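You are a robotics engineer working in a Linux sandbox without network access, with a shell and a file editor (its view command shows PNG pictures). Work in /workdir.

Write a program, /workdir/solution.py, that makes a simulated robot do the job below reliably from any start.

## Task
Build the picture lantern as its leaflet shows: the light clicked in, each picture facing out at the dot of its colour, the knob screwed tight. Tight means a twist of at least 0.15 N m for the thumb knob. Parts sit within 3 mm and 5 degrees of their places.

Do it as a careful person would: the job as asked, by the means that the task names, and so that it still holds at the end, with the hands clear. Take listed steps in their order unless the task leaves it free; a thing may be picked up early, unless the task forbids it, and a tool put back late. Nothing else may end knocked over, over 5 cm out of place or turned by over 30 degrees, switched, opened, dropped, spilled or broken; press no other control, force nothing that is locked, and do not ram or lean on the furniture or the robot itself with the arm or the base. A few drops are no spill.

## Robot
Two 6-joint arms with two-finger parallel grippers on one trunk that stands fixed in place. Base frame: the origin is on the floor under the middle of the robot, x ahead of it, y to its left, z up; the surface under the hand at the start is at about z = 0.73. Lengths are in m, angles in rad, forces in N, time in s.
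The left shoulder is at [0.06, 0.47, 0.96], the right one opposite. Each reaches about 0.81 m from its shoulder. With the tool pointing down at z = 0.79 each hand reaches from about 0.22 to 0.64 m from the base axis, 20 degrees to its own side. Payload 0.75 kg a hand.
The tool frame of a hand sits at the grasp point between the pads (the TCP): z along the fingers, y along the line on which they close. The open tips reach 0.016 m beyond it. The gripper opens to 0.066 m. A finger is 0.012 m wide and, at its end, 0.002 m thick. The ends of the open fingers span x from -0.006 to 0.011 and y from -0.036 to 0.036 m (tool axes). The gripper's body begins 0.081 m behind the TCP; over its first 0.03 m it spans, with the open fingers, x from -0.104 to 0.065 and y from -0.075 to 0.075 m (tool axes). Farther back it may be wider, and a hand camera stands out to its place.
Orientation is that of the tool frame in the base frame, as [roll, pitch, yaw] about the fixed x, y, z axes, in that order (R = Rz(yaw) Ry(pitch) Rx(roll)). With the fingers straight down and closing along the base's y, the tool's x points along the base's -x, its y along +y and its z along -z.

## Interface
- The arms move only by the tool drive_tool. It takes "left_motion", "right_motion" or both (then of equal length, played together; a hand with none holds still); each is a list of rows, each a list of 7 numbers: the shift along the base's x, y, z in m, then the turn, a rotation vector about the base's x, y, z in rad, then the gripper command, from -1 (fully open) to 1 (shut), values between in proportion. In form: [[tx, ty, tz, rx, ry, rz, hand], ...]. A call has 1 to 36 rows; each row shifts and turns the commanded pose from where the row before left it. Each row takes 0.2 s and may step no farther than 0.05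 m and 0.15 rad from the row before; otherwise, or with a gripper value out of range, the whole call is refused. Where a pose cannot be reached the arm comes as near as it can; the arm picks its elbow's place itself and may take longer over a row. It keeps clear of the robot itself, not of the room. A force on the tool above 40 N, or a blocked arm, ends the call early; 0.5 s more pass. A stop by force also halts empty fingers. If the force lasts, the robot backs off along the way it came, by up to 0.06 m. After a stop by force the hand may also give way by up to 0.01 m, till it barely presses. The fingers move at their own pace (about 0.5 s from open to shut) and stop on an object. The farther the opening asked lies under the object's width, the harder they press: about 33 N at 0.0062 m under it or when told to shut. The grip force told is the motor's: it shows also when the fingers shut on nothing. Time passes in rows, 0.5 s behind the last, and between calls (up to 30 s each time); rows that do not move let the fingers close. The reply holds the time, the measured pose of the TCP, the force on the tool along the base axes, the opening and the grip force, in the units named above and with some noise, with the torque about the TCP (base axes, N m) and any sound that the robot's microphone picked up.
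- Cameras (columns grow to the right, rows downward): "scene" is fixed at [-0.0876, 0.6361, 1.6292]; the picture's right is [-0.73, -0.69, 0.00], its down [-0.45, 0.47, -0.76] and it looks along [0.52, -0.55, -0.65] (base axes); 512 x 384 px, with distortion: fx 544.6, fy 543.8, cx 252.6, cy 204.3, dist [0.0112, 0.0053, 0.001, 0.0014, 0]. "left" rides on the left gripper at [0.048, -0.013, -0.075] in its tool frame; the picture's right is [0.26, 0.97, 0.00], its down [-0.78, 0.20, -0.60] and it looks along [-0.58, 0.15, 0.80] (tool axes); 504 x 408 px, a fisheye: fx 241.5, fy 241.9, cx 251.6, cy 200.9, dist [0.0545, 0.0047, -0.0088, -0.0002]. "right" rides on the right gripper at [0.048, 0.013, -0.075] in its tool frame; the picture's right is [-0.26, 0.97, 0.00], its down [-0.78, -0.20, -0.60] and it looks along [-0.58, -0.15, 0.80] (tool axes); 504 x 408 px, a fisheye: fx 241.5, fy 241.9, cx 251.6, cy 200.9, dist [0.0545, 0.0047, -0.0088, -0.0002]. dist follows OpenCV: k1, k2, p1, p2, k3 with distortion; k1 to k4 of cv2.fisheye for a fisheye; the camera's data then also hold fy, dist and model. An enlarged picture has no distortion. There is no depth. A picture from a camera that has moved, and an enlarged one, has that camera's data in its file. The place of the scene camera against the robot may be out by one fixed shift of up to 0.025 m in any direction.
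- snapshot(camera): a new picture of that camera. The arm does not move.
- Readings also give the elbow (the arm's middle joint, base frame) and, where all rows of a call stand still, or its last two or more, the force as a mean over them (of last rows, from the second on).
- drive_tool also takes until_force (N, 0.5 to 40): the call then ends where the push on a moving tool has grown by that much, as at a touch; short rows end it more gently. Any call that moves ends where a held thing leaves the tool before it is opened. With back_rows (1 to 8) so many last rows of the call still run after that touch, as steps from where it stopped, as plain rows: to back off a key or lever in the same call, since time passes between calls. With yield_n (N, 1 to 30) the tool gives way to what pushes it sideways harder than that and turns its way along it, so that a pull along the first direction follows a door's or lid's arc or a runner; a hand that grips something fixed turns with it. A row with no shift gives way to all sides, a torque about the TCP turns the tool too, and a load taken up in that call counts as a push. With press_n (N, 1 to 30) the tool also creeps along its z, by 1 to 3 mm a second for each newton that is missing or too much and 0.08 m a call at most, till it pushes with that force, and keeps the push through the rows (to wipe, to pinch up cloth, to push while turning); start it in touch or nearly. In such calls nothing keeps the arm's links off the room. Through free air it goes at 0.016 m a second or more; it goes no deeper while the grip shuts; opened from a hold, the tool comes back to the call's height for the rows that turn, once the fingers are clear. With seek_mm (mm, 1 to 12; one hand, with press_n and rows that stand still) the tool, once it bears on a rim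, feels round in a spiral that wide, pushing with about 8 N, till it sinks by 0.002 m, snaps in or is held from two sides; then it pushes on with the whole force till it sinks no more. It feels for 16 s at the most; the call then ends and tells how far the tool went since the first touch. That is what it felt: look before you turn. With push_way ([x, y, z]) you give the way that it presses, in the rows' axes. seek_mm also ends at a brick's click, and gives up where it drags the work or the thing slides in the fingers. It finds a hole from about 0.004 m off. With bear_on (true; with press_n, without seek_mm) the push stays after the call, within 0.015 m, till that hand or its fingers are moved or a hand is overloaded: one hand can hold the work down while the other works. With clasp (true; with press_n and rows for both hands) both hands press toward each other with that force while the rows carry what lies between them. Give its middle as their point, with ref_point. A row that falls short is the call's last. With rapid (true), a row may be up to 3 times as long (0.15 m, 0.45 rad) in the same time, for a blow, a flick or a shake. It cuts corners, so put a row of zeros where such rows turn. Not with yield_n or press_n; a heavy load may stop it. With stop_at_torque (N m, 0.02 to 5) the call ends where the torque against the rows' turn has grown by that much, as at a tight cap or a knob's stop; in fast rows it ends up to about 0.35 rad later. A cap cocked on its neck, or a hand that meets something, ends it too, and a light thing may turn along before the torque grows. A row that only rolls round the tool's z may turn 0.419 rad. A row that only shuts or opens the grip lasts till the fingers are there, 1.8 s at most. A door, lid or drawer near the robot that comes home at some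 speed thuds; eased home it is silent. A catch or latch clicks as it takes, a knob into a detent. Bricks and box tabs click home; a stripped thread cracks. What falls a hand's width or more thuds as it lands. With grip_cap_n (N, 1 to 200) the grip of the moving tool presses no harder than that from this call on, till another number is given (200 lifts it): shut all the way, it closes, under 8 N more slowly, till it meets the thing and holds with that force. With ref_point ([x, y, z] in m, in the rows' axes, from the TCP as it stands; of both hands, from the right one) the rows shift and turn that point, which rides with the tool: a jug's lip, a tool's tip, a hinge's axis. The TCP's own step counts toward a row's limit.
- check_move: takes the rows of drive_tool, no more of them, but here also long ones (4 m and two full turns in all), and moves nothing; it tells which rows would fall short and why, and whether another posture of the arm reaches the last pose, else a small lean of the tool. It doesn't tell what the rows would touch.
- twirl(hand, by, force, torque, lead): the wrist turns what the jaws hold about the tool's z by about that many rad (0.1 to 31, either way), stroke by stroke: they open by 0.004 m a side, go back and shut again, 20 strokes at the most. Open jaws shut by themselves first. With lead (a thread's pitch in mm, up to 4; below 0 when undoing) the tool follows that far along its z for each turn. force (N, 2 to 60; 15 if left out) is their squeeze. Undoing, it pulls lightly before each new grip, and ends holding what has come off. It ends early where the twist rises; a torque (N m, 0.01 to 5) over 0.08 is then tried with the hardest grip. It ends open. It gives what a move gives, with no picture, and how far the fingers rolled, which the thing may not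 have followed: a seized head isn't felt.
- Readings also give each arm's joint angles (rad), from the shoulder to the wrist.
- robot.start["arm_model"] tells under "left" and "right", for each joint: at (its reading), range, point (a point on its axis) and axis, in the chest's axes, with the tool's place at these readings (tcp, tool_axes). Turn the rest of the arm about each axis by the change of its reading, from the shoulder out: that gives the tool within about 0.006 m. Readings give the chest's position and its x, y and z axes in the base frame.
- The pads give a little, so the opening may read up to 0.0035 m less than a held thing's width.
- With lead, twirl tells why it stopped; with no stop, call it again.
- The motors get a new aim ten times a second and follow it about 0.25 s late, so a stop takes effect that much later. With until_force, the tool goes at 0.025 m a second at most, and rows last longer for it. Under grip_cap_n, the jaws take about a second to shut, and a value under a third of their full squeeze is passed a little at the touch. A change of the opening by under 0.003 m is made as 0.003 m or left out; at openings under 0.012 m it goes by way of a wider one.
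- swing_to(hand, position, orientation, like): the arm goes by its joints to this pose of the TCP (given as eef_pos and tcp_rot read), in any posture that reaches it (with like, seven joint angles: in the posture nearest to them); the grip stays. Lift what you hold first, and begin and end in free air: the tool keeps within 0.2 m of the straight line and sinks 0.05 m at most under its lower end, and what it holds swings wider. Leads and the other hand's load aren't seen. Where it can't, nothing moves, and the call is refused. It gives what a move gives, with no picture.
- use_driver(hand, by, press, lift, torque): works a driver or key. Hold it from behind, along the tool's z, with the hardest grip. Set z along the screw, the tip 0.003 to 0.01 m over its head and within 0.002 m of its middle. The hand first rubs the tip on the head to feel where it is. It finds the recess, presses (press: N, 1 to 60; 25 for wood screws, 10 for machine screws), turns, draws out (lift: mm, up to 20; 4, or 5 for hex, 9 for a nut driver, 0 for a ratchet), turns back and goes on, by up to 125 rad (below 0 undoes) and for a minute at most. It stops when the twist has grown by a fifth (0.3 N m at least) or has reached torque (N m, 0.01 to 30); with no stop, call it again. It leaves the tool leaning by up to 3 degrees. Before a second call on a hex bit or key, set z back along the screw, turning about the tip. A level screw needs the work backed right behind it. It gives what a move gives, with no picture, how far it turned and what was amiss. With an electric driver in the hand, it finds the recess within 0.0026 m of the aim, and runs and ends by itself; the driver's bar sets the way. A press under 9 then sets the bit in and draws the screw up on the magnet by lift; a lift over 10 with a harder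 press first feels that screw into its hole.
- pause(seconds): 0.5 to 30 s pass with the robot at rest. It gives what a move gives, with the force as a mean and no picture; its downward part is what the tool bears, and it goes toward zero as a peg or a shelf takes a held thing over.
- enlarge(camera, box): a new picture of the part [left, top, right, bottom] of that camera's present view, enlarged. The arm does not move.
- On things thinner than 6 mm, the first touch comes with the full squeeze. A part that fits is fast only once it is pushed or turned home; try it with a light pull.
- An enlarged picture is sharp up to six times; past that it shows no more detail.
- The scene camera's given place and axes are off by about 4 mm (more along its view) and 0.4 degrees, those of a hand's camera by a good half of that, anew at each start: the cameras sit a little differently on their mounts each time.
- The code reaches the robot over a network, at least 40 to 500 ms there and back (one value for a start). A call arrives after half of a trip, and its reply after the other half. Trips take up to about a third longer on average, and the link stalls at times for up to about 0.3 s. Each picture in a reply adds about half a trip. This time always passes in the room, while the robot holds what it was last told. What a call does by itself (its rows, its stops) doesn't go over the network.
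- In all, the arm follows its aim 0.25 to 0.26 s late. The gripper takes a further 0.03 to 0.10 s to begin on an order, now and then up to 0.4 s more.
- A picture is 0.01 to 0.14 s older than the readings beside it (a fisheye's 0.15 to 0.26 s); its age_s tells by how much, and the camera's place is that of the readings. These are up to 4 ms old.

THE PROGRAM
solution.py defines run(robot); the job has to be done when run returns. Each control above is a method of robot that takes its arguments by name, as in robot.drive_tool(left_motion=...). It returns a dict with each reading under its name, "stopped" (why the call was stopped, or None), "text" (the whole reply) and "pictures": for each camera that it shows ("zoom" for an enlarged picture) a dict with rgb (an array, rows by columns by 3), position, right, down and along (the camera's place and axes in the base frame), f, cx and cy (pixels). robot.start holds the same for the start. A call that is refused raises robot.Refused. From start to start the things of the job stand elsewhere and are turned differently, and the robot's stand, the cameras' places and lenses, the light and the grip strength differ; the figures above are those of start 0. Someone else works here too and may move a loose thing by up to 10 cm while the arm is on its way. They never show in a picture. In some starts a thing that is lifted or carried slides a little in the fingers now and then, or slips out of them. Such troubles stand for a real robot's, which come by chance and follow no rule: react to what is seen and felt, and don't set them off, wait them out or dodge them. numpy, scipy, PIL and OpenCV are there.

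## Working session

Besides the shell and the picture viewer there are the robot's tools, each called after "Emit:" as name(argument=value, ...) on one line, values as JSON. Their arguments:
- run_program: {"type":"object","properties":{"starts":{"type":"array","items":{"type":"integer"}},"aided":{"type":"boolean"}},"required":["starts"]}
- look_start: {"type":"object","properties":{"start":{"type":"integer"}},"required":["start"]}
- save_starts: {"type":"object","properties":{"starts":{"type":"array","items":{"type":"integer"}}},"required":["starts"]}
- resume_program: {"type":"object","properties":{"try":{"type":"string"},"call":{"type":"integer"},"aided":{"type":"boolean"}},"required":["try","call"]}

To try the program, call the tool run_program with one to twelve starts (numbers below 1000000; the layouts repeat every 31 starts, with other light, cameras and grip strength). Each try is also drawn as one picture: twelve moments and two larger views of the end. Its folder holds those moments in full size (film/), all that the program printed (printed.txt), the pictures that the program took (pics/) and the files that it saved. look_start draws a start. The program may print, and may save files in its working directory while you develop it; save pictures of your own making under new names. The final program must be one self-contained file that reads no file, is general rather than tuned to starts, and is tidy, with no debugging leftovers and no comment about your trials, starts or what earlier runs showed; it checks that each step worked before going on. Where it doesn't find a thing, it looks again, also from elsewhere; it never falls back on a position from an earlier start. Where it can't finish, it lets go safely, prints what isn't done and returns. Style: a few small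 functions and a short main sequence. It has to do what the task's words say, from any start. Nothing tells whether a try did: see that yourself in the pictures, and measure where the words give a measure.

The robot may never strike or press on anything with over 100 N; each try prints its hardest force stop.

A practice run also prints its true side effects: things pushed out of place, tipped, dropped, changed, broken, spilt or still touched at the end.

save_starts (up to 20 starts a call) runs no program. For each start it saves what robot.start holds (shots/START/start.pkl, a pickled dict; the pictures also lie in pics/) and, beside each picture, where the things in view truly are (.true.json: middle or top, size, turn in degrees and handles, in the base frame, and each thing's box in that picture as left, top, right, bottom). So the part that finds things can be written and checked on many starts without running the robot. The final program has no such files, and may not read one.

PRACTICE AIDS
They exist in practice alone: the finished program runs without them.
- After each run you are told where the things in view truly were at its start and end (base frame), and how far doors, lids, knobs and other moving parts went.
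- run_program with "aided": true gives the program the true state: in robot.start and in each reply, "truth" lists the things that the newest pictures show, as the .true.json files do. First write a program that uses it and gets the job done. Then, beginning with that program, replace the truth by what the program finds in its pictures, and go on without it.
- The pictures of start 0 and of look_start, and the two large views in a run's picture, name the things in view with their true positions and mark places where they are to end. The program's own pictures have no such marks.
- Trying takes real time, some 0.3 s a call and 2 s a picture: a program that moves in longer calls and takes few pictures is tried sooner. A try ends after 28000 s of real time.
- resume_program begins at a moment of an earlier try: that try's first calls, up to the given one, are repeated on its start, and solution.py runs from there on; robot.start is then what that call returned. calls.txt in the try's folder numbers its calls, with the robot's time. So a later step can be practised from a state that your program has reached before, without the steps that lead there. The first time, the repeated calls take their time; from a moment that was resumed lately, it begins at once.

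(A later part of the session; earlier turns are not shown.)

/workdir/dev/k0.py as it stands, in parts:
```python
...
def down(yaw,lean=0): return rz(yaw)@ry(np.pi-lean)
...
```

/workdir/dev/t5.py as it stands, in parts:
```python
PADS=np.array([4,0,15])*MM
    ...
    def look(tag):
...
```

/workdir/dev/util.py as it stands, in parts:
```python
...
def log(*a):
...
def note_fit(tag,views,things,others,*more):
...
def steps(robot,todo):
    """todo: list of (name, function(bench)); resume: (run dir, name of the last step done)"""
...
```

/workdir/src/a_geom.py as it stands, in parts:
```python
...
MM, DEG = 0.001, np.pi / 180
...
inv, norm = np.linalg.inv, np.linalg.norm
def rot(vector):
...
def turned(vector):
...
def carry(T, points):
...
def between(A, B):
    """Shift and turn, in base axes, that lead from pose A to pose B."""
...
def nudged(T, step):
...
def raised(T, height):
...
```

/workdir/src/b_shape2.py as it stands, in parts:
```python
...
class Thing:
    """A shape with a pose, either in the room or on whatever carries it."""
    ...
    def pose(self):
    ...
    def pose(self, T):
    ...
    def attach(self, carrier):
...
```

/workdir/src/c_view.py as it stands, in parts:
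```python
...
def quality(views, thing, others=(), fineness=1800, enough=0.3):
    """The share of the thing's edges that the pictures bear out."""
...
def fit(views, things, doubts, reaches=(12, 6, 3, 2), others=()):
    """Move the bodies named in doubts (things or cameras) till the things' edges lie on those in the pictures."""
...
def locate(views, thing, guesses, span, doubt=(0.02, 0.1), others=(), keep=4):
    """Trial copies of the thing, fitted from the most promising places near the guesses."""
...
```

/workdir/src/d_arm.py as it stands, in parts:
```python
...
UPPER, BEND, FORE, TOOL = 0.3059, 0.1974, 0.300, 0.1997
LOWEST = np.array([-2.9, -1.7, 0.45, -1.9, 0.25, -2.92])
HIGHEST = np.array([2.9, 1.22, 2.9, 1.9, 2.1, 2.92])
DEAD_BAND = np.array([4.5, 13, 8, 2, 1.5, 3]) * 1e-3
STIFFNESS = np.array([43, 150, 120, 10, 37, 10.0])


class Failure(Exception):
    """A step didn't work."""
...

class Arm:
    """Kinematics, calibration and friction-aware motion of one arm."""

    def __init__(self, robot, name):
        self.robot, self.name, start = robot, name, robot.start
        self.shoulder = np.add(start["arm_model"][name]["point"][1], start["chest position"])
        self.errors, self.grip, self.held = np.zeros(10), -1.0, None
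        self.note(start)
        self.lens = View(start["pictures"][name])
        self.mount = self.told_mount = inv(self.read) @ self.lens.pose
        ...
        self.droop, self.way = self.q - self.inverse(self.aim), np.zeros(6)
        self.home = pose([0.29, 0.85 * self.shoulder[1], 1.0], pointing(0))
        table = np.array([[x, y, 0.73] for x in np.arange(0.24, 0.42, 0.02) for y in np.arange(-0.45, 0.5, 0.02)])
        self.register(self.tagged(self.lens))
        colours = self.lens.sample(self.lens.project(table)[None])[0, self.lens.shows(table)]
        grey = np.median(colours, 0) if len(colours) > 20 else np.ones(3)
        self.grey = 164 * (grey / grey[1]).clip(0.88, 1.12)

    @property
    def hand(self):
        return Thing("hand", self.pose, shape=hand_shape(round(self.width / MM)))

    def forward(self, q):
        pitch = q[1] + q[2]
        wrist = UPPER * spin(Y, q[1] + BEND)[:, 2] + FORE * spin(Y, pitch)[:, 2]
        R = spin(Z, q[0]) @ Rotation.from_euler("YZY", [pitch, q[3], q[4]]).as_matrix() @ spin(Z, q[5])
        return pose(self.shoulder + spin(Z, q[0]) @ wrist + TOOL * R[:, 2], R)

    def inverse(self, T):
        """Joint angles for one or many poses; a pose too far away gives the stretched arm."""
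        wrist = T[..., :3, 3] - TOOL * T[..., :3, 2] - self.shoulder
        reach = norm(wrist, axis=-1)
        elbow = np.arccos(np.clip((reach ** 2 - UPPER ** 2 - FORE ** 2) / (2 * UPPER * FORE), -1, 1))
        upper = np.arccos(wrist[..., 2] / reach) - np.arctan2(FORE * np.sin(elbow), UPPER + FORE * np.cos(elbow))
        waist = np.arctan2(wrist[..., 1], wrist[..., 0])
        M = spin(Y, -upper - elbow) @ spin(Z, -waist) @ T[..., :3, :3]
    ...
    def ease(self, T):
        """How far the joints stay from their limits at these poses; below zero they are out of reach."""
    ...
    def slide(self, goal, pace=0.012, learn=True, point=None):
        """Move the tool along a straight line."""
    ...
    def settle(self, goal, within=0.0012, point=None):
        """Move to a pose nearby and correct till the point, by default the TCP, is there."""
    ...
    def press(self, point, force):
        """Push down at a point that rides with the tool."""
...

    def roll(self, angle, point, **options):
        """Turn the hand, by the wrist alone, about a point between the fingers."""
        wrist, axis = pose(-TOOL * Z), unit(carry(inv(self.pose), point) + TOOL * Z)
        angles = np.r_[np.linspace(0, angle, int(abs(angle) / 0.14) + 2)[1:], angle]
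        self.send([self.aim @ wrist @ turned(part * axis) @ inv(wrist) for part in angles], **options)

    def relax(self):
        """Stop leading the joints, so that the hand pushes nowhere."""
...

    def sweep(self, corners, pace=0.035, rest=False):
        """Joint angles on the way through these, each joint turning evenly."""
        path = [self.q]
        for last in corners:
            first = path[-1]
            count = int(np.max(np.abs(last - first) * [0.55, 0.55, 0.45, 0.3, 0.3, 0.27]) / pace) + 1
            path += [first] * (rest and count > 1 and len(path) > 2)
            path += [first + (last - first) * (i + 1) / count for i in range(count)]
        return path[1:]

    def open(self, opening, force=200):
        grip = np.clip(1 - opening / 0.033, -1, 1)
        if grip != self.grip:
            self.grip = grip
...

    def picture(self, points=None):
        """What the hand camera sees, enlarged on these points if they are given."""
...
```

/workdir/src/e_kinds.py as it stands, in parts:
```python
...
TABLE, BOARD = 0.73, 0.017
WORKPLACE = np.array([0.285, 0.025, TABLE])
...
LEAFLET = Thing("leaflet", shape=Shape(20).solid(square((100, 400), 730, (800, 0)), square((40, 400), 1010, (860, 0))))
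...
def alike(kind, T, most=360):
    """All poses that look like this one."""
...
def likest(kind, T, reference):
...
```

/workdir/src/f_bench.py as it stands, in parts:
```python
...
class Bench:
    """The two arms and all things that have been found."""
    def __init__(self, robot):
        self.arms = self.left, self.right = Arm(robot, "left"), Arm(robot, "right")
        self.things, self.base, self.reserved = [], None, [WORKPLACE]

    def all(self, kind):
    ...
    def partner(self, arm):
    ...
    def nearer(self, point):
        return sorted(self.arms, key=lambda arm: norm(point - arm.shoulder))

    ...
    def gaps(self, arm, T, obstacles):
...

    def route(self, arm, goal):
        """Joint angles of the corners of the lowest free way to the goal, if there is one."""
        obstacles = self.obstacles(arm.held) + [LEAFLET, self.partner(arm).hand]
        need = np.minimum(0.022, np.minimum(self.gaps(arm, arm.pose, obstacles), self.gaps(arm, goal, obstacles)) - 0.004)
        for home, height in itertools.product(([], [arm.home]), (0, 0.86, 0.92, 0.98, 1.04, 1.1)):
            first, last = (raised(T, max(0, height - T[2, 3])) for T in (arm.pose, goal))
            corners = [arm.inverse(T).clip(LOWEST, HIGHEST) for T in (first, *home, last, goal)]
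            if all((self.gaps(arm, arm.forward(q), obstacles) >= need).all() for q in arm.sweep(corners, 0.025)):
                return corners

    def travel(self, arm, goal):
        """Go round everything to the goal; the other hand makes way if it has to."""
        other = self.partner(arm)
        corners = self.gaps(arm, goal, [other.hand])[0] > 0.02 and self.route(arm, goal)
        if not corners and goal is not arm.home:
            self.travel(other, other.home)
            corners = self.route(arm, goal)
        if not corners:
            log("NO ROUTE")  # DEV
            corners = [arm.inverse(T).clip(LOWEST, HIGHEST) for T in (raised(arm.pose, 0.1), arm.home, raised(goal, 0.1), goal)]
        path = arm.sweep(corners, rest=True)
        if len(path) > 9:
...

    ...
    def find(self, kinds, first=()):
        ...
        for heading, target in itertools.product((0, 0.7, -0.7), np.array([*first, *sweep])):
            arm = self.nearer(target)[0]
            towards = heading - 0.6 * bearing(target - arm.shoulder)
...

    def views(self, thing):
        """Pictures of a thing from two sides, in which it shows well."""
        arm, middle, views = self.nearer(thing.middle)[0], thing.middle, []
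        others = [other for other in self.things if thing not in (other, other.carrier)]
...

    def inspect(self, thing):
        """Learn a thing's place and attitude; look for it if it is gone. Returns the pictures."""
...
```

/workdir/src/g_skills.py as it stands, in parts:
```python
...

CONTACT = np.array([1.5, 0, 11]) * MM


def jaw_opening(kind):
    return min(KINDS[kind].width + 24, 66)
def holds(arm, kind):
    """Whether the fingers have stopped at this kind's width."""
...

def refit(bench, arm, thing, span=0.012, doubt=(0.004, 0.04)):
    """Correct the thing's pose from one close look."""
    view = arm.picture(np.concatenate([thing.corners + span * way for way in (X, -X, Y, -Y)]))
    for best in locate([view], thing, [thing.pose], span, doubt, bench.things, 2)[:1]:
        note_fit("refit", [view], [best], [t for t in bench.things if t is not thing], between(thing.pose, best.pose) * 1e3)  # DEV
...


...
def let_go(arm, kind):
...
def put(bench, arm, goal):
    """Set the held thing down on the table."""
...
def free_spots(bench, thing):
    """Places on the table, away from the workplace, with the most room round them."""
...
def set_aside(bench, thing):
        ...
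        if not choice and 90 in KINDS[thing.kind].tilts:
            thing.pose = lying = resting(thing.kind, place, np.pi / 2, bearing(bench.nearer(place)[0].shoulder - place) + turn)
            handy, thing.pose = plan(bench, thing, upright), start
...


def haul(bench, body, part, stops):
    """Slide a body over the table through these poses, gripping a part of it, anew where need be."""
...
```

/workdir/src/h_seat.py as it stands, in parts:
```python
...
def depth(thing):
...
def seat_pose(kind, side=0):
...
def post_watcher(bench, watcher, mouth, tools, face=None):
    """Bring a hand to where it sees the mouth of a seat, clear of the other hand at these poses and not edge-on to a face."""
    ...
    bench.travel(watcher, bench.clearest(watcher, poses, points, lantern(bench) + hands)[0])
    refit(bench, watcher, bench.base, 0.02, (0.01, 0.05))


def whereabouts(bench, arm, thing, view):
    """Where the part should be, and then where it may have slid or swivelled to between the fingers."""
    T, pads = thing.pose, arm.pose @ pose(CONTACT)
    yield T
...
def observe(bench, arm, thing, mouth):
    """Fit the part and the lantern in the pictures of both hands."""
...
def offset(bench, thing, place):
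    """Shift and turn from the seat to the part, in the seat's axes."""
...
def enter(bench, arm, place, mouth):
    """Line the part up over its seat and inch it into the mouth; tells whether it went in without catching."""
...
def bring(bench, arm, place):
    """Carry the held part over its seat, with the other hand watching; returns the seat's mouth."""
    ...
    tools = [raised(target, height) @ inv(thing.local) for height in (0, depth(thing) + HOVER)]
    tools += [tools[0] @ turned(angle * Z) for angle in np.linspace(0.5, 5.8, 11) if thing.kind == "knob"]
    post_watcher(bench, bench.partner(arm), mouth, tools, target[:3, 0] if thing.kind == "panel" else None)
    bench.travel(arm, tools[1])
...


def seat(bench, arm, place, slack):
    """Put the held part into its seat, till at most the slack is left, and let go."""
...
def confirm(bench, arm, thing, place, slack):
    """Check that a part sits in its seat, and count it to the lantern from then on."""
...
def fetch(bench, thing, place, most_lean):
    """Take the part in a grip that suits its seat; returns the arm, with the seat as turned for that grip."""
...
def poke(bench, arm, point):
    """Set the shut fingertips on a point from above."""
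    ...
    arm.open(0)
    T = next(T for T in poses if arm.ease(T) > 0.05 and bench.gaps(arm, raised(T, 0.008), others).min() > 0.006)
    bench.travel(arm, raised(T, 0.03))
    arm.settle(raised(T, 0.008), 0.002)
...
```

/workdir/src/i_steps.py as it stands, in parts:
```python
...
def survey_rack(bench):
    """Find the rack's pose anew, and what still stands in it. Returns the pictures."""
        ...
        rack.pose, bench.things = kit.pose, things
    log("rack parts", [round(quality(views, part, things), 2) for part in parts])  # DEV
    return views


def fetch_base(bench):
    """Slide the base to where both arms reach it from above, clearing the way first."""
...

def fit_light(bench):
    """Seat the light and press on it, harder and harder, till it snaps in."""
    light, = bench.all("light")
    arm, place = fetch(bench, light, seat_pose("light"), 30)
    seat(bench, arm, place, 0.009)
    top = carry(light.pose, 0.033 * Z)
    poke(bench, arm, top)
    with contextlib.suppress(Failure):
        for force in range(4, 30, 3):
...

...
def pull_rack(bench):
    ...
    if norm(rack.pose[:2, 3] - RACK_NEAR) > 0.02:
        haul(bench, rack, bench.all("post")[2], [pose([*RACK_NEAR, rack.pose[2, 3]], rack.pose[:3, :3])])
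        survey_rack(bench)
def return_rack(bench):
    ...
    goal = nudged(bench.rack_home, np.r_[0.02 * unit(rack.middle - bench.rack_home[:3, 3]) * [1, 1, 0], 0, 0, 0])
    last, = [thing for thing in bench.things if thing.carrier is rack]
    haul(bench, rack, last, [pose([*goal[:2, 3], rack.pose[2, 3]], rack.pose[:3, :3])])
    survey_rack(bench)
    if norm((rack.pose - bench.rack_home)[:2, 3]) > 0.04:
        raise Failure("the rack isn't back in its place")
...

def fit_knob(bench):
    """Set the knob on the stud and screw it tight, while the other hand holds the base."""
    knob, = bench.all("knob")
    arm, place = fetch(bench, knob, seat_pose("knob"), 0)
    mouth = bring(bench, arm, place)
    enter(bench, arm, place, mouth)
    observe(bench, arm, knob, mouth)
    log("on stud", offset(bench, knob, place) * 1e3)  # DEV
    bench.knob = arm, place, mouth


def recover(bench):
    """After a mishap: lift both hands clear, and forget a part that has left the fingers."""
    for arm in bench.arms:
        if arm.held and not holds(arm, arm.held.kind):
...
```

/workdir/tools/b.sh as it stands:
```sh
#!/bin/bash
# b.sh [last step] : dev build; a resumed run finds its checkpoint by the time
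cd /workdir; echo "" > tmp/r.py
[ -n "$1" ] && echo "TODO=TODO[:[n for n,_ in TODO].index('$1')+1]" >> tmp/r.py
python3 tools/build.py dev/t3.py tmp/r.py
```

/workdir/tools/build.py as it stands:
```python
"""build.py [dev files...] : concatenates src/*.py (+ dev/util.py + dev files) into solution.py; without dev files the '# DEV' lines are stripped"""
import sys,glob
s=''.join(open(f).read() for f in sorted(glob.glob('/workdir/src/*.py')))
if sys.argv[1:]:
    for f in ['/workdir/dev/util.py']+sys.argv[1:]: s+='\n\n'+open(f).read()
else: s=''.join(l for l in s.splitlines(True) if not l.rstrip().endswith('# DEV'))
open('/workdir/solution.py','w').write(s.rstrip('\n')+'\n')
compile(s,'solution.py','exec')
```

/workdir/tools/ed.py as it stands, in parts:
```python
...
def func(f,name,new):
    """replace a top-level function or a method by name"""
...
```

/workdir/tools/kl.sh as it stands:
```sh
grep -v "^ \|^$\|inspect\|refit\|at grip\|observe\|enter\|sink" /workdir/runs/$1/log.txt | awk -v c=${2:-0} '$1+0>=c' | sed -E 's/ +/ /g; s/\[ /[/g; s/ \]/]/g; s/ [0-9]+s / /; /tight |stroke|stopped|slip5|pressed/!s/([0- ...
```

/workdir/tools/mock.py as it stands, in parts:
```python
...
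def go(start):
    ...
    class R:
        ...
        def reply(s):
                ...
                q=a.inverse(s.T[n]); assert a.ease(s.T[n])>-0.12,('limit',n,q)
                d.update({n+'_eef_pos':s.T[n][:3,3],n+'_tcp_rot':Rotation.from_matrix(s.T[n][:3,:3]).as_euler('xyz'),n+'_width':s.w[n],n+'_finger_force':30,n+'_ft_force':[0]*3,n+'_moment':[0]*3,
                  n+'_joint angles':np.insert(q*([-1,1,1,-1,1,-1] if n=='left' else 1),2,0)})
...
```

```bash
cd /workdir && grep -n "sweep(" src/*.py && python3 - <<'E'
import sys; sys.path.insert(0,'tools'); from ed import *
s=open('src/d_arm.py').read()
a=s.index('    def sweep(self'); b=s.index('    def open(self')
s=s[:a]+s[b:]
s=s.replace('''class Arm:
''','''def sweep(corners, pace=0.035):
    """Joint angles on the way through these, each joint turning evenly, with a rest at each corner."""
    path = []
    for first, last in zip(corners, corners[1:]):
        count = int(np.max(np.abs(last - first) * [0.55, 0.55, 0.45, 0.3, 0.3, 0.27]) / pace) + 1
        path += list(np.linspace(first, last, count + 1)[count < 2 or len(path) < 2:])
    return path


class Arm:
''')
open('src/d_arm.py','w').write(s)
func('src/f_bench.py','route','''
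    def route(self, arm, goal):
        """Joint angles of the corners of the lowest way to the goal: straight up, across with room to spare, and straight down."""
        obstacles = self.obstacles(arm.held) + [LEAFLET, self.partner(arm).hand]
        near = [np.minimum(0.02, self.gaps(arm, T, obstacles) - 0.004) for T in (arm.pose, goal)]

        def free(corners, need):
            return all((self.gaps(arm, arm.forward(q), obstacles) >= need).all() for q in (*corners, *sweep(corners, 0.025)))

        for room, home, height in itertools.product((0.035, 0.02, np.minimum(*near)), ([], [arm.home]), (0, 0.86, 0.92, 0.98, 1.04, 1.1)):
            first, last = (raised(T, max(0, height - T[2, 3])) for T in (arm.pose, goal))
            corners = [arm.q] + [arm.inverse(T).clip(LOWEST, HIGHEST) for T in (first, *home, last, goal)]
            if free(corners[1:-1], room) and free(corners[:2], near[0]) and free(corners[-2:], near[1]):
                log("route", np.max(room), len(home), height) if np.max(room) < 0.03 else 0  # DEV
                return corners
''')
sub('src/f_bench.py',"corners = [arm.inverse(T).clip(LOWEST, HIGHEST) for T in (raised(arm.pose, 0.1),","corners = [arm.inverse(T).clip(LOWEST, HIGHEST) for T in (arm.pose, raised(arm.pose, 0.1),")
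sub('src/f_bench.py',"arm.sweep(corners, rest=True)","sweep(corners)")
E
grep -n "sweep" src/f_bench.py; bash tools/b.sh; for s in 0 8 15; do python3 tools/mock.py $s 2>&1 | tail -3; grep -i "route" tmp/mock$s/log.txt | cut -c1-60 | tr '\n' ';'; done
```

```text
src/d_arm.py:182:    def sweep(self, corners, pace=0.035, rest=False):
src/f_bench.py:38:            if all((self.gaps(arm, arm.forward(q), obstacles) >= need).all() for q in arm.sweep(corners, 0.025)):
src/f_bench.py:51:        path = arm.sweep(corners, rest=True)
37:            return all((self.gaps(arm, arm.forward(q), obstacles) >= need).all() for q in (*corners, *sweep(corners, 0.025)))
56:        path = sweep(corners)
94:        sweep = [(x, y, 0.75) for x, y in ((0.57, 0.28), (0.57, 0.03), (0.57, -0.33), (0.38, -0.14), (0.36, 0.2), (0.36, -0.4))]
95:        for heading, target in itertools.product((0, 0.7, -0.7), np.array([*first, *sweep])):
start 0: done
   calls 494 pics 189 t 916 cpu 6
start 8: done
   calls 530 pics 198 t 996 cpu 8
319 428s route 0.02 1 0.92;start 15: done
   calls 523 pics 194 t 990 cpu 7
```

```bash
cd /workdir && python3 - <<'E'
import sys; sys.path.insert(0,'tools'); from ed import *
sub('src/f_bench.py',"        sweep = [(x, y","        targets = [(x, y")
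sub('src/f_bench.py',"np.array([*first, *sweep])","np.array([*first, *targets])")
E
python3 tools/build.py dev/t3.py dev/t5.py
```

```text
(no output)
```

Emit:
resume_program(try="019_start15", call=470)

```text
start 15: the program ran to its end; ended at 1506 s after 333 calls; force stops 0; side effects: none; picture: runs/034_start15/film.png
truly, at the start (base frame, m): lantern base middle [0.59, 0.029, 0.743], turned -82.0 degrees; corner post middle [0.501, 0.371, 0.79], turned -95.0 degrees; corner post middle [0.496, 0.311, 0.79], turned -95.0 degrees; corner post middle [0.491, 0.252, 0.79], turned -95.0 degrees; corner post middle [0.487, 0.192, 0.79], turned -95.0 degrees; blue picture panel middle [0.641, 0.33, 0.779], turned -95.0 degrees; orange picture panel middle [0.569, 0.336, 0.779], turned -95.0 degrees; green picture panel middle [0.559, 0.216, 0.779], turned -95.0 degrees; purple picture panel middle [0.631, 0.21, 0.779], turned -95.0 degrees; light globe middle [0.423, -0.035, 0.751], turned 161.0 degrees; ceiling plate middle [0.556, -0.176, 0.772], turned 141.0 degrees; lantern roof middle [0.611, -0.362, 0.764], turned -149.0 degrees; light module middle [0.49, -0.335, 0.752], turned 180.0 degrees; thumb knob middle [0.422, -0.235, 0.739], turned 12.0 degrees; lantern roof board middle [0.56, -0.245, 0.738], turned -90.0 degrees; lantern wall board middle [0.564, 0.276, 0.738], turned -95.0 degrees
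truly, at the end (base frame, m): lantern base middle [0.299, 0.031, 0.743], turned -82.0 degrees; corner post middle [0.347, -0.013, 0.8], turned -172.0 degrees; corner post middle [0.255, -0.017, 0.8], turned -171.0 degrees; corner post middle [0.251, 0.075, 0.8], turned -172.0 degrees; corner post middle [0.342, 0.079, 0.8], turned -171.0 degrees; blue picture panel middle [0.601, 0.374, 0.779], turned -100.0 degrees; orange picture panel middle [0.53, 0.387, 0.779], turned -100.0 degrees; green picture panel middle [0.509, 0.269, 0.779], turned -100.0 degrees; purple picture panel middle [0.581, 0.256, 0.779], turned -100.0 degrees; light globe middle [0.299, 0.03, 0.791], turned 123.0 degrees; ceiling plate middle [0.299, 0.031, 0.873], turned 176.0 degrees; lantern roof middle [0.299, 0.031, 0.873], turned -6.0 degrees; light module middle [0.299, 0.031, 0.761], turned -134.0 degrees; thumb knob middle [0.299, 0.031, 0.9], turned -98.0 degrees; lantern wall board middle [0.519, 0.328, 0.738], turned -100.0 degrees; lantern roof board middle [0.56, -0.245, 0.738], turned -90.0 degrees
resume (1.0, -19, '019_start15', 'post3')
FAILED in exp Failure("the roof isn't where it was")
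```

```bash
cd /workdir && bash tools/kl.sh 034_start15 471 | grep -v "align\|plan\|shut\|seated\|rubbed\|spot\|STOPPED" | cut -c1-170
```

```text
522 released [0.5 0.2 1.3 3.2 -0.4 2.6]
522 CHECKPOINT plate 522
592 released [-0.5 -0.8 0.9 -2.5 -3.6 -3.0]
592 CHECKPOINT roof 592
632 on stud [-0.1 0.2 6.9 -14.9 -5.2 3.7]
632 CHECKPOINT knob 632
633 stroke0 0.1 15 25.4 31.7 [2.28 -0.18 14.6]
639 open h 0.7 7.5 base [294.4 32.8] 8.2 roof on base [-0.0 0.5 124.6 8.5 -0.2 -27.6]
650 gripped [0.8 0. 0.9] 0.0 0 27.7 8.2 [-0.1 0.7 48.8]
652 stroke 5.194 0.08 11 27.7 8.3 [-0.2 0.28 49.37]
658 open h 0.8 6.5 base [294.5 32.8] 8.2 roof on base [-0.7 0.5 124.6 7.9 0.1 -26.0]
669 gripped [-0.0 -1.0 -1.5] 0.0 6 26.9 6.6 [-0.9 -0.5 46.6]
671 stroke 5.193 0.08 10 26.9 7.5 [-1.17 0.01 46.7]
677 open h 0.8 5.4 base [294.4 32.9] 8.2 roof on base [-0.6 0.5 124.6 7.8 0.4 -30.4]
686 gripped [-0.1 -0.5 -2.1] -0.0 0 27.7 7.6 [-0.7 -0.8 43.4]
688 stroke 5.17 0.06 11 27.7 7.1 [-0.16 -0.29 43.45]
694 open h 0.8 4.4 base [294.5 32.9] 8.2 roof on base [-0.6 0.6 124.5 9.1 -0.2 -24.3]
704 gripped [-1.3 -2.0 -4.0] 0.0 1 26.9 8.2 [0.9 0.0 43.9]
706 stroke 5.185 0.07 12 26.9 7.9 [0.28 1.18 44.23]
712 open h 0.8 3.4 base [294.5 32.8] 8.2 roof on base [-0.3 0.0 124.6 8.6 0.1 -27.4]
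720 gripped [0.1 -1.1 -3.0] -0.0 4 26.9 7.2 [0.5 2.3 41.2]
722 stroke 5.187 0.02 11 26.9 7.4 [-0.21 2.45 40.66]
728 open h 0.8 2.5 base [294.5 32.9] 8.2 roof on base [0.2 0.3 124.5 8.3 -0.1 -31.6]
736 gripped [0.4 0.1 -0.7] 0.0 3 27.7 8.1 [-1.6 -1.1 44.1]
738 stroke 5.185 0.1 12 27.7 8.1 [-1.08 -0.89 43.39]
744 open h 0.8 1.5 base [294.5 32.9] 8.2 roof on base [-0.1 0.0 124.5 8.8 0.2 -39.3]
752 gripped [-0.1 0.7 0.0] -0.0 -2 26.9 7.5 [0.3 -0.3 42.6]
754 stroke 5.198 0.05 6 26.9 6.9 [1.07 0.36 41.92]
760 open h 0.8 0.6 base [294.5 32.9] 8.2 roof on base [-0.2 0.0 124.5 8.1 0.2 -45.4]
768 gripped [0.4 1.0 2.9] 0.0 0 26.1 5.8 [-1.3 -2.0 47.4]
769 stopped 3.109 -0.03 -2 0.0 1.2 [-5.04 -3.58 54.24]
770 after h 0.9 0.5 base [294.5 32.9] 8.2 roof on base [1.0 4.7 124.1 1.6 -2.7 -43.2]
776 open h 0.9 -0.0 base [294.5 32.9] 8.2 roof on base [-0.0 -0.4 124.4 8.0 -0.6 -39.9]
787 gripped [-1.1 -0.0 -1.7] 0.0 2 26.9 7.8 [0.3 0.0 41.6]
797 tight 5N 30:0.08/12 68:0.10/13 114:0.10/8 152:0.12/10 193:0.12/9 231:0.15/11 272:0.13/10 314:0.10/8 350:0.13/12 394:0.11/8
797 stroke end 0.11 8 26.9 5.9 [1.22 0.04 43.12]
798 after h 0.8 1.9 base [294.5 32.9] 8.2 roof on base [-0.2 -3.8 123.4 17.4 1.5 -46.6]
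803 Traceback (most recent call last):
```

```bash
cd /workdir && python3 - <<'E'
import sys; sys.path.insert(0,'tools'); from ed import *
sub('src/d_arm.py',"def roll(self, angle, point, **options):","def roll(self, angle, point, pace=0.14, **options):")
sub('src/d_arm.py',"int(abs(angle) / 0.14) + 2","int(abs(angle) / pace) + 2")
sub('src/d_arm.py','''    def forward(self, q):''','''    @property
    def pads(self):
        return carry(self.pose, PADS)

    @property
    def twist(self):
        """The torque with which the hand turns a screw inward, friction included."""
        return -self.pose[:3, 2] @ self.reply[self.name + "_moment"]

    def forward(self, q):''')
sub('src/d_arm.py',"STIFFNESS = np.array([43, 150, 120, 10, 37, 10.0])\n","STIFFNESS = np.array([43, 150, 120, 10, 37, 10.0])\nCONTACT, PADS = np.array([(1.5, 0, 11), (4, 0, 15)]) * MM\n")
sub('src/g_skills.py',"CONTACT = np.array([1.5, 0, 11]) * MM\n\n\n","")
sub('src/g_skills.py',"doubt=(0.004, 0.04)):","doubt=(0.004, 0.04), turns=(0,)):")
sub('src/g_skills.py',"locate([view], thing, [thing.pose], span, doubt, bench.things, 2)","locate([view], thing, [thing.pose @ turned(turn * Z) for turn in turns], span, doubt, bench.things, 1 + len(turns))")
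sub('src/f_bench.py',"self.things, self.base, self.reserved = [], None, [WORKPLACE]","self.things, self.panels, self.reserved, self.mismatch = [], {}, [WORKPLACE], np.eye(4)\n        self.base = self.rack = self.rack_home = self.dots = self.turner = None")
sub('src/f_bench.py',"        return sorted(self.arms, key=lambda arm: norm(point - arm.shoulder))","        \"\"\"The free arm that is nearest to a point.\"\"\"\n        return min(self.arms, key=lambda arm: (arm.held is not None, norm(point - arm.shoulder)))")
sub('src/f_bench.py',"self.nearer(target)[0]","self.nearer(target)")
sub('src/f_bench.py',"self.nearer(thing.middle)[0]","self.nearer(thing.middle)")
sub('src/g_skills.py',"bench.nearer(place)[0]","bench.nearer(place)")
sub('src/h_seat.py',"    refit(bench, watcher, bench.base, 0.02, (0.01, 0.05))\n","""    try:
        refit(bench, watcher, bench.base, 0.02, (0.01, 0.05))
    except Failure:
        bench.inspect(bench.base)
        raise
""")
sub('src/h_seat.py',"""    tools += [tools[0] @ turned(angle * Z) for angle in np.linspace(0.5, 5.8, 11) if thing.kind == "knob"]
""","""    tools += list(alike("knob", tools[0], 12)) if thing.kind == "knob" else []
""")
sub('src/h_seat.py',"""    T = next(T for T in poses if arm.ease(T) > 0.05 and bench.gaps(arm, raised(T, 0.008), others).min() > 0.006)
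""","""    T = next((T for T in poses if arm.ease(T) > 0.05 and bench.gaps(arm, raised(T, 0.008), others).min() > 0.006), None)
    if T is None:
        raise Failure("can't reach in to press")
""")
open('src/h_zknob.py','w').write('''

# ---------------------------------------------------------------- screwing the knob

ROOF_TOP, STROKE, TIGHT = 0.034, 2.6, 0.28


def start_knob(bench, knob, roof):
    """Set the knob on the stud and give it a first turn."""
    arm, place = fetch(bench, knob, seat_pose("knob"), 0)
    mouth = bring(bench, arm, place)
    enter(bench, arm, place, mouth)
    observe(bench, arm, knob, mouth)
    miss = offset(bench, knob, place)
    log("on stud", miss * 1e3)  # DEV
    if miss[2] > depth(knob) or norm(miss[:2]) > 0.003:
        raise Failure("the knob misses the stud")
    knob.attach(roof)
    bench.turner, arm.held = arm, None
    arm.roll(STROKE - arm.q[5], knob.middle)
    let_go(arm, "knob")


def gauge(bench, knob, roof):
    """How high the knob stands over the roof, and how far the roof is twisted on the base."""
    arm, base = bench.turner, Thing("base", bench.base.pose)
    refit(bench, arm, roof, 0.006, turns=(0, 0.1, -0.1, -0.2))
    view = bench.partner(arm).picture(np.r_[knob.corners, base.corners])
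    view.pose, view.blockers = bench.mismatch @ view.pose, view.blockers + [arm.hand]
    others = [thing for thing in bench.things if thing not in (knob, bench.base)]
    fit([view], [roof], {view: (0.004, 0.01)}, (20, 20, 12, 6, 3, 2), others)
    fit([view], [base], {base: (0.004, 0.04)}, (20, 20, 12, 6, 3, 2), others)
    trials = [Thing("knob", pose((ROOF_TOP + gap * MM) * Z), roof) for gap in (0, 3, 6, 9)]
    for trial in trials:
        fit([view], [trial], {trial: (5e-4, 5e-4, 0.003, 0.005, 0.005, 0.005)}, (6, 3, 2), others)
    best = max(trials, key=lambda trial: trial.quality)
    knob.local, twist = pose(best.local[2, 3] * Z), between(likest("base", base.pose, roof.pose), roof.pose)[5]
    note_fit("gauge", [view], [best, roof, base], others, "gap", (knob.local[2, 3] - ROOF_TOP) * 1e3, "twist", twist * 1e3, told(arm))  # DEV
    if best.quality < 0.45:
        knob.attach(None)
        raise Failure("the knob isn't on the stud")
    return knob.local[2, 3] - ROOF_TOP, twist


def knob_grip(arm, knob):
    """The tool pose, rolled as the hand is now, that has the middle of the pads on the knob's rim."""
    facing = likest("knob", knob.pose, arm.pose @ turned(np.pi * X))
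    return facing @ pose(0.007 * Z, rot(np.pi * X) @ rot(-PADS[0] / (TOOL + PADS[2]) * Y)) @ pose(-PADS)


def back_off(bench, knob, roof, roll):
    """Let the knob go, roll the hand back over it and look."""
    arm = bench.turner
    arm.open(0.066)
    arm.settle(raised(knob_grip(arm, knob), 0.014), 0.003)
    arm.roll(roll - arm.q[5], arm.pads)
    return gauge(bench, knob, roof)


def clasp(arm, knob, force, lowest):
    """Take the knob by its rim, so that the fingertips stay clear of the roof."""
    grip = knob_grip(arm, knob)
    for _ in range(6):
        arm.open(0.066)
        arm.settle(raised(grip, 0.004), 0.002, arm.pads)
        arm.settle(grip, 0.001, arm.pads)
        arm.relax()
        arm.open(0, force)
        arm.relax()
        at = carry(inv(knob.pose), arm.pads)
        log("clasp", at * 1e3, arm.width * 1e3)  # DEV
        if holds(arm, "knob") and lowest < at[2] < 0.0105 and norm(at[:2]) < 0.003:
            return
    raise Failure("can't get a good grip on the knob")


def run_down(bench, knob, roof):
    """Turn the knob down to the roof, in a grip that slips before it strains the lantern; returns the idle torque."""
    arm, idle = bench.turner, []
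    for _ in range(14):
        gap = back_off(bench, knob, roof, -STROKE - 0.05)[0]
        arm.roll(0.05, arm.pads)
        idle.append(arm.twist)
        if gap < 0.0003:
            return np.median(idle)
        clasp(arm, knob, 6, 0.003)
        try:
            arm.roll(min(STROKE - arm.q[5], gap / 0.0002), arm.pads, 0.14 if gap > 0.002 else 0.07, stop_at_torque=0.08)
            log("stroke", arm.twist, idle[-1], carry(inv(knob.pose), arm.pads) * 1e3)  # DEV
        except Failure as stop:
            if "torque" in str(stop) and gap < 0.002:
                return np.median(idle)
    raise Failure("the knob doesn't run down the thread")


def tighten(bench, knob, roof, idle):
    """Bear down on the knob, which steadies the lantern, and turn it in small steps till it is tight."""
    arm = bench.turner
    for _ in range(6):
        back_off(bench, knob, roof, -1)
        clasp(arm, knob, 200, 0.006)
        arm.press(arm.pads, 8)
        twists, q0 = [0], arm.q[5]
        while len(twists) < 45 and np.mean(twists[-2:]) < TIGHT:
            arm.roll(0.025, arm.pads)
            twists.append(arm.twist - idle)
        log("tight ", "idle", idle, "turned", arm.q[5] - q0, np.array(twists) * 100, carry(inv(knob.pose), arm.pads) * 1e3)  # DEV
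        gauge(bench, knob, roof) if 0 else arm.picture() and log("loaded", told(arm))  # DEV
        arm.relax()
        if np.mean(twists[-2:]) >= TIGHT and back_off(bench, knob, roof, 0)[0] < 0.001:
            return
    raise Failure("the knob doesn't get tight")


def straighten(bench, knob, roof):
    """Turn back, in a light grip, what the lantern's top has been twisted by."""
    arm = bench.turner
    for _ in range(4):
        twist = back_off(bench, knob, roof, 0)[1]
        if abs(twist) < 0.06:
            return
        clasp(arm, knob, 6, 0.003)
        arm.roll(twist + 0.02, arm.pads, 0.03)
    raise Failure("the roof stays twisted")
''')
sub('src/h_zknob.py',"twists, q0 = [0], arm.q[5]\n","twists = [0]\n        q0 = arm.q[5]  # DEV\n")
sub('src/h_zknob.py',"        gauge(bench, knob, roof) if 0 else arm.picture() and log(\"loaded\", told(arm))  # DEV\n","        bench.partner(arm).picture(np.r_[knob.corners, bench.base.corners]), log(\"loaded\", told(arm))  # DEV\n")
func('src/i_steps.py','fit_knob','''
def fit_knob(bench):
    """Set the knob on the stud and screw it tight."""
    (knob,), (roof,) = bench.all("knob"), bench.all("roof")
    if knob.carrier is not roof:
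        start_knob(bench, knob, roof)
    arm, grip = bench.turner, knob_grip(bench.turner, knob)
    post_watcher(bench, bench.partner(arm), knob.middle, alike("knob", grip, 12))
    bench.travel(arm, raised(grip, 0.04))
    bench.mismatch = np.eye(4)
    observe(bench, arm, roof, knob.middle)
    tighten(bench, knob, roof, run_down(bench, knob, roof))
    straighten(bench, knob, roof)
''')
func('src/i_steps.py','fit_light','''
def fit_light(bench):
    """Seat the light and press on it, harder and harder, till it clicks in."""
    light, = bench.all("light")
    if light.carrier is not bench.base:
        seat(bench, *fetch(bench, light, seat_pose("light"), 30), 0.009)
    arm, top, clicked = bench.nearer(light.middle), carry(light.pose, 0.033 * Z), False
''')
E
git status 2>/dev/null | head -1; grep -n "def fit_light" -A12 src/i_steps.py | head -20
```

```text
61:def fit_light(bench):
62-    """Seat the light and press on it, harder and harder, till it clicks in."""
63-    light, = bench.all("light")
64-    if light.carrier is not bench.base:
65-        seat(bench, *fetch(bench, light, seat_pose("light"), 30), 0.009)
66-    arm, top, clicked = bench.nearer(light.middle), carry(light.pose, 0.033 * Z), False
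67-
68-
69-def fit_part(bench, kind, index=0, most_lean=180):
70-    arm, place = fetch(bench, bench.all(kind)[index], seat_pose(kind, index), most_lean)
71-    seat(bench, arm, place, 0.0025)
72-
73-
```

```bash
cd /workdir && sed -i 's/bench\.turner/bench.worker/g; s/self\.turner/self.worker/' src/*.py && python3 - <<'E'
import sys; sys.path.insert(0,'tools'); from ed import *
func('src/i_steps.py','fit_light','''
def fit_light(bench):
    """Seat the light and press on it, harder and harder, till it clicks in."""
    light, = bench.all("light")
    arm, place = fetch(bench, light, seat_pose("light"), 30)
    seat(bench, arm, place, 0.009)
    top = carry(light.pose, 0.033 * Z)
    poke(bench, arm, top)
    with contextlib.suppress(Failure):
        for force in range(4, 30, 3):
            arm.press(top, force)
            log("press", force, (carry(arm.pose, [0.002, 0, 0.016]) - top) * 1e3, clicked(arm))  # DEV
            if clicked(arm):
                break
    slack = 0.005 if clicked(arm) else 0.002
    arm.slide(raised(arm.pose, 0.04), learn=False)
    arm.open(0.066)
    confirm(bench, arm, light, place, slack)


def clicked(arm):
    return "snap" in arm.reply["text"] or "click" in arm.reply["text"]
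''')
func('src/i_steps.py','fit_part','''
def fit_part(bench, kind, side=0, most_lean=180):
    """Seat the next part of this kind; one that has left the rack comes first."""
    part = min((part for part in bench.all(kind) if part.carrier is not bench.base), key=lambda part: part.carrier is bench.rack)
    seat(bench, *fetch(bench, part, seat_pose(kind, side), most_lean), 0.0025)
''')
sub('src/i_steps.py','''    log("rack parts", [round(quality(views, part, things), 2) for part in parts])  # DEV
''','''    log("rack parts", [round(quality(views, part, things), 2) for part in parts])  # DEV
    for part in parts:
        if quality(views, part, things) < 0.25:
            part.attach(None)
''')
sub('src/i_steps.py','haul(bench, rack, bench.all("post")[2],','haul(bench, rack, [post for post in bench.all("post") if post.carrier is rack][-2],')
sub('src/i_steps.py','''    last, = [thing for thing in bench.things if thing.carrier is rack]
    haul(bench, rack, last, [pose([*goal[:2, 3], rack.pose[2, 3]], rack.pose[:3, :3])])
    survey_rack(bench)
''','''    for last in [thing for thing in bench.things if thing.carrier is rack][:1]:
        haul(bench, rack, last, [pose([*goal[:2, 3], rack.pose[2, 3]], rack.pose[:3, :3])])
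        survey_rack(bench)
''')
s=open('src/i_steps.py').read(); s=s[:s.index('def recover(')]
open('src/i_steps.py','w').write(s.rstrip('\n')+'\n')
open('src/j_main.py','w').write('''

# ---------------------------------------------------------------- the job

def lift_hands(bench):
    """Lift both hands clear, and forget a part that has left the fingers."""
    for arm in bench.arms:
        with contextlib.suppress(Failure):
            if arm.held and not holds(arm, arm.held.kind):
                arm.held.attach(None)
                arm.held = None
            if not arm.held:
                arm.open(min(arm.width + 0.012, 0.066))
            arm.slide(raised(arm.pose, np.clip(0.97 - arm.pose[2, 3], 0, 0.12)), learn=False)


def insist(bench, step):
    """Do a step; after a mishap, clear up, look at the rack again and try anew. Tells whether it worked."""
    for attempt in range(5):
        try:
            if attempt and bench.panels and not any(arm.held for arm in bench.arms) and any(part.carrier is bench.rack for part in bench.things):
                survey_rack(bench)
            step(bench)
            return True
        except Exception as trouble:
            print("trouble:", trouble)
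            log("RETRY", repr(trouble), "" if isinstance(trouble, Failure) else __import__("traceback").format_exc())  # DEV
            lift_hands(bench)
    return False


def withdraw(bench):
    """Lay down whatever is still held, and take both hands away."""
    for arm in bench.arms:
        with contextlib.suppress(Failure):
            if thing := arm.held:
                spot = free_spots(bench, thing)[0]
                put(bench, arm, nudged(thing.pose, np.r_[(spot - thing.middle)[:2], TABLE - thing.corners[:, 2].min(), 0, 0, 0]))
            arm.open(0.066)
            bench.travel(arm, arm.home)


STEPS = [
    ("finding the base", survey_base),
    ("finding the parts", survey_parts),
    ("base", fetch_base),
    ("light", fit_light),
    ("globe", functools.partial(fit_part, kind="globe", most_lean=30)),
    ("drawing the rack near", pull_rack),
    *[(f"post {side + 1}", functools.partial(fit_part, kind="post", side=side)) for side in range(4)],
    *[(f"panel {number}", functools.partial(fit_panel, colours=("purple", "green"))) for number in (1, 2)],
    ("panel 3", functools.partial(fit_panel, colours=("orange", "blue"))),
    ("putting the rack back", return_rack),
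    ("panel 4", functools.partial(fit_panel, colours=("orange", "blue"))),
    ("ceiling plate", functools.partial(fit_part, kind="plate")),
    ("roof", functools.partial(fit_part, kind="roof")),
    ("knob", fit_knob),
]


def run(robot):
    bench, undone = Bench(robot), []
    for index, (name, step) in enumerate(STEPS):
        if not insist(bench, step):
            undone += [name] if step is return_rack else [later for later, _ in STEPS[index:]]
            if step is not return_rack:
                break
    withdraw(bench)
    print("not done: " + ", ".join(undone) if undone else "the lantern is built")
''')
sub('src/h_zknob.py',"    bench.worker, arm.held = arm, None\n","    bench.worker, arm.held = arm, None\n")
open('dev/t3.py','w').write('''NAMES_="cal find base click globe drag post0 post1 post2 post3 panel0 panel1 panel2 back panel3 plate roof knob".split()
def need(f):
    def g(bench):
        if not insist(bench,f) and f is not return_rack: withdraw(bench); raise Failure('gave up')
    return g
TODO=[(n,need(f)) for n,(_,f) in zip(NAMES_,STEPS)]+[('away',withdraw)]
def run(robot): steps(robot,TODO)
def told(arm):
    t=arm.robot.truth; t=t.get('things',t) if isinstance(t,dict) else t
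    try: return ' '.join('%s %.1f/%.1f'%(x['name'].split()[-1],x['centre'][2]*1e3,x['yaw']) for x in t if x['name'].split()[-1] in('knob','roof','plate','base'))
    except Exception as e: return repr(e)+str(t)[:200]
''')
E
bash tools/b.sh; python3 tools/mock.py 15 2>&1 | tail; grep -c . tmp/mock15/log.txt; grep "RETRY\|gauge\|stroke" tmp/mock15/log.txt | head -8; grep -n "'truth'" dev/util.py | head -3
```

```text
start 15: trouble: the knob doesn't get tight
trouble: the knob doesn't get tight
trouble: the knob doesn't get tight
trouble: the knob doesn't get tight
trouble: the knob doesn't get tight
FAILED in knob Failure('gave up')
   calls 2189 pics 309 t 2961 cpu 9
348
1074 1388s RETRY Failure("the knob doesn't get tight") 
1428 1777s RETRY Failure("the knob doesn't get tight") 
1782 2166s RETRY Failure("the knob doesn't get tight") 
2136 2554s RETRY Failure("the knob doesn't get tight") 
2490 2943s RETRY Failure("the knob doesn't get tight") 
15:            if 'truth' in out and 'pictures' in out and out['pictures']: s.truth=out['truth']
19:    def __getstate__(s): return {'start':None,'truth':{}}
```

```bash
cd /workdir && sed -i "s/n+'_moment':\[0\]\*3,/n+'_moment':[0,0,0.5*(s.w[n]==s.expect)],/" tools/mock.py && python3 tools/mock.py 15 2>&1 | tail -3
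```

```text
start 15: done
   calls 553 pics 206 t 1049 cpu 7
```

Emit:
run_program(starts=[0,8], aided=true)

```text
start 0: the program ran to its end; ended at 2574 s after 1412 calls; force stops 0; side effects: none; picture: runs/035_start0/film.png
truly, at the start (base frame, m): lantern base middle [0.574, -0.013, 0.743], turned 24.0 degrees; corner post middle [0.54, 0.325, 0.79], turned -90.0 degrees; corner post middle [0.54, 0.265, 0.79], turned -90.0 degrees; corner post middle [0.54, 0.205, 0.79], turned -90.0 degrees; corner post middle [0.54, 0.145, 0.79], turned -90.0 degrees; blue picture panel middle [0.683, 0.295, 0.779], turned -90.0 degrees; orange picture panel middle [0.61, 0.295, 0.779], turned -90.0 degrees; green picture panel middle [0.61, 0.175, 0.779], turned -90.0 degrees; purple picture panel middle [0.683, 0.175, 0.779], turned -90.0 degrees; light globe middle [0.467, -0.161, 0.751], turned 161.0 degrees; ceiling plate middle [0.65, -0.22, 0.772], turned -90.0 degrees; lantern roof middle [0.683, -0.416, 0.764], turned 143.0 degrees; light module middle [0.54, -0.385, 0.752], turned 180.0 degrees; thumb knob middle [0.48, -0.259, 0.739], turned -82.0 degrees
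truly, at the end (base frame, m): lantern base middle [0.292, 0.021, 0.743], turned 23.0 degrees; corner post middle [0.352, -0.003, 0.799], turned -157.0 degrees; corner post middle [0.268, -0.039, 0.799], turned -157.0 degrees; corner post middle [0.232, 0.045, 0.799], turned -157.0 degrees; corner post middle [0.316, 0.081, 0.799], turned -157.0 degrees; blue picture panel middle [0.31, -0.021, 0.8], turned 22.0 degrees; orange picture panel middle [0.335, 0.038, 0.8], turned 112.0 degrees; green picture panel middle [0.275, 0.064, 0.8], turned -158.0 degrees; purple picture panel middle [0.25, 0.003, 0.8], turned -68.0 degrees; light globe middle [0.292, 0.021, 0.791], turned -168.0 degrees; ceiling plate middle [0.292, 0.021, 0.871], turned -68.0 degrees; lantern roof middle [0.292, 0.021, 0.871], turned -158.0 degrees; light module middle [0.292, 0.021, 0.761], turned -129.0 degrees; thumb knob middle [0.292, 0.021, 0.897], turned -22.0 degrees; lantern wall board middle [0.598, 0.251, 0.738], turned -97.0 degrees; lantern roof board middle [0.61, -0.295, 0.738], turned -90.0 degrees
trouble: the knob doesn't get tight
done

start 8: the program ran to its end; ended at 1068 s after 712 calls; force stops 0; side effects: none; picture: runs/035_start8/film.png
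truly, at the start (base frame, m): lantern base middle [0.534, 0.051, 0.743], turned -19.0 degrees; corner post middle [0.49, 0.375, 0.79], turned -90.0 degrees; corner post middle [0.49, 0.315, 0.79], turned -90.0 degrees; corner post middle [0.49, 0.255, 0.79], turned -90.0 degrees; corner post middle [0.49, 0.195, 0.79], turned -90.0 degrees; blue picture panel middle [0.633, 0.345, 0.779], turned -90.0 degrees; orange picture panel middle [0.56, 0.345, 0.779], turned -90.0 degrees; green picture panel middle [0.56, 0.225, 0.779], turned -90.0 degrees; purple picture panel middle [0.633, 0.225, 0.779], turned -90.0 degrees; light globe middle [0.415, -0.083, 0.751], turned 59.0 degrees; ceiling plate middle [0.561, -0.196, 0.772], turned 87.0 degrees; lantern roof middle [0.662, -0.401, 0.762], turned -30.0 degrees; light module middle [0.49, -0.335, 0.752], turned 180.0 degrees; thumb knob middle [0.434, -0.174, 0.746], turned 79.0 degrees; lantern wall board middle [0.56, 0.285, 0.738], turned -90.0 degrees; lantern roof board middle [0.56, -0.245, 0.738], turned -90.0 degrees
truly, at the end (base frame, m): lantern base middle [0.291, 0.037, 0.743], turned -17.0 degrees; corner post middle [0.349, 0.067, 0.799], turned -107.0 degrees; corner post middle [0.322, -0.021, 0.799], turned -108.0 degrees; corner post middle [0.216, -0.05, 0.754], turned 163.0 degrees; corner post middle [0.262, 0.094, 0.799], turned -107.0 degrees; blue picture panel middle [0.585, 0.387, 0.779], turned -95.0 degrees; orange picture panel middle [0.513, 0.394, 0.779], turned -95.0 degrees; green picture panel middle [0.502, 0.275, 0.779], turned -95.0 degrees; purple picture panel middle [0.165, 0.057, 0.731], turned -111.0 degrees; light globe middle [0.293, 0.037, 0.792], turned 75.0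 degrees; ceiling plate middle [0.561, -0.196, 0.772], turned 87.0 degrees; lantern roof middle [0.662, -0.401, 0.762], turned -30.0 degrees; light module middle [0.292, 0.037, 0.761], turned -120.0 degrees; thumb knob middle [0.434, -0.174, 0.746], turned 79.0 degrees; lantern wall board middle [0.507, 0.334, 0.738], turned -95.0 degrees; lantern roof board middle [0.56, -0.245, 0.738], turned -90.0 degrees
trouble: lost sight of the panel
trouble: 'panel'
trouble: 'panel'
trouble: 'panel'
trouble: 'panel'
FAILED in panel0 Failure('gave up')
```

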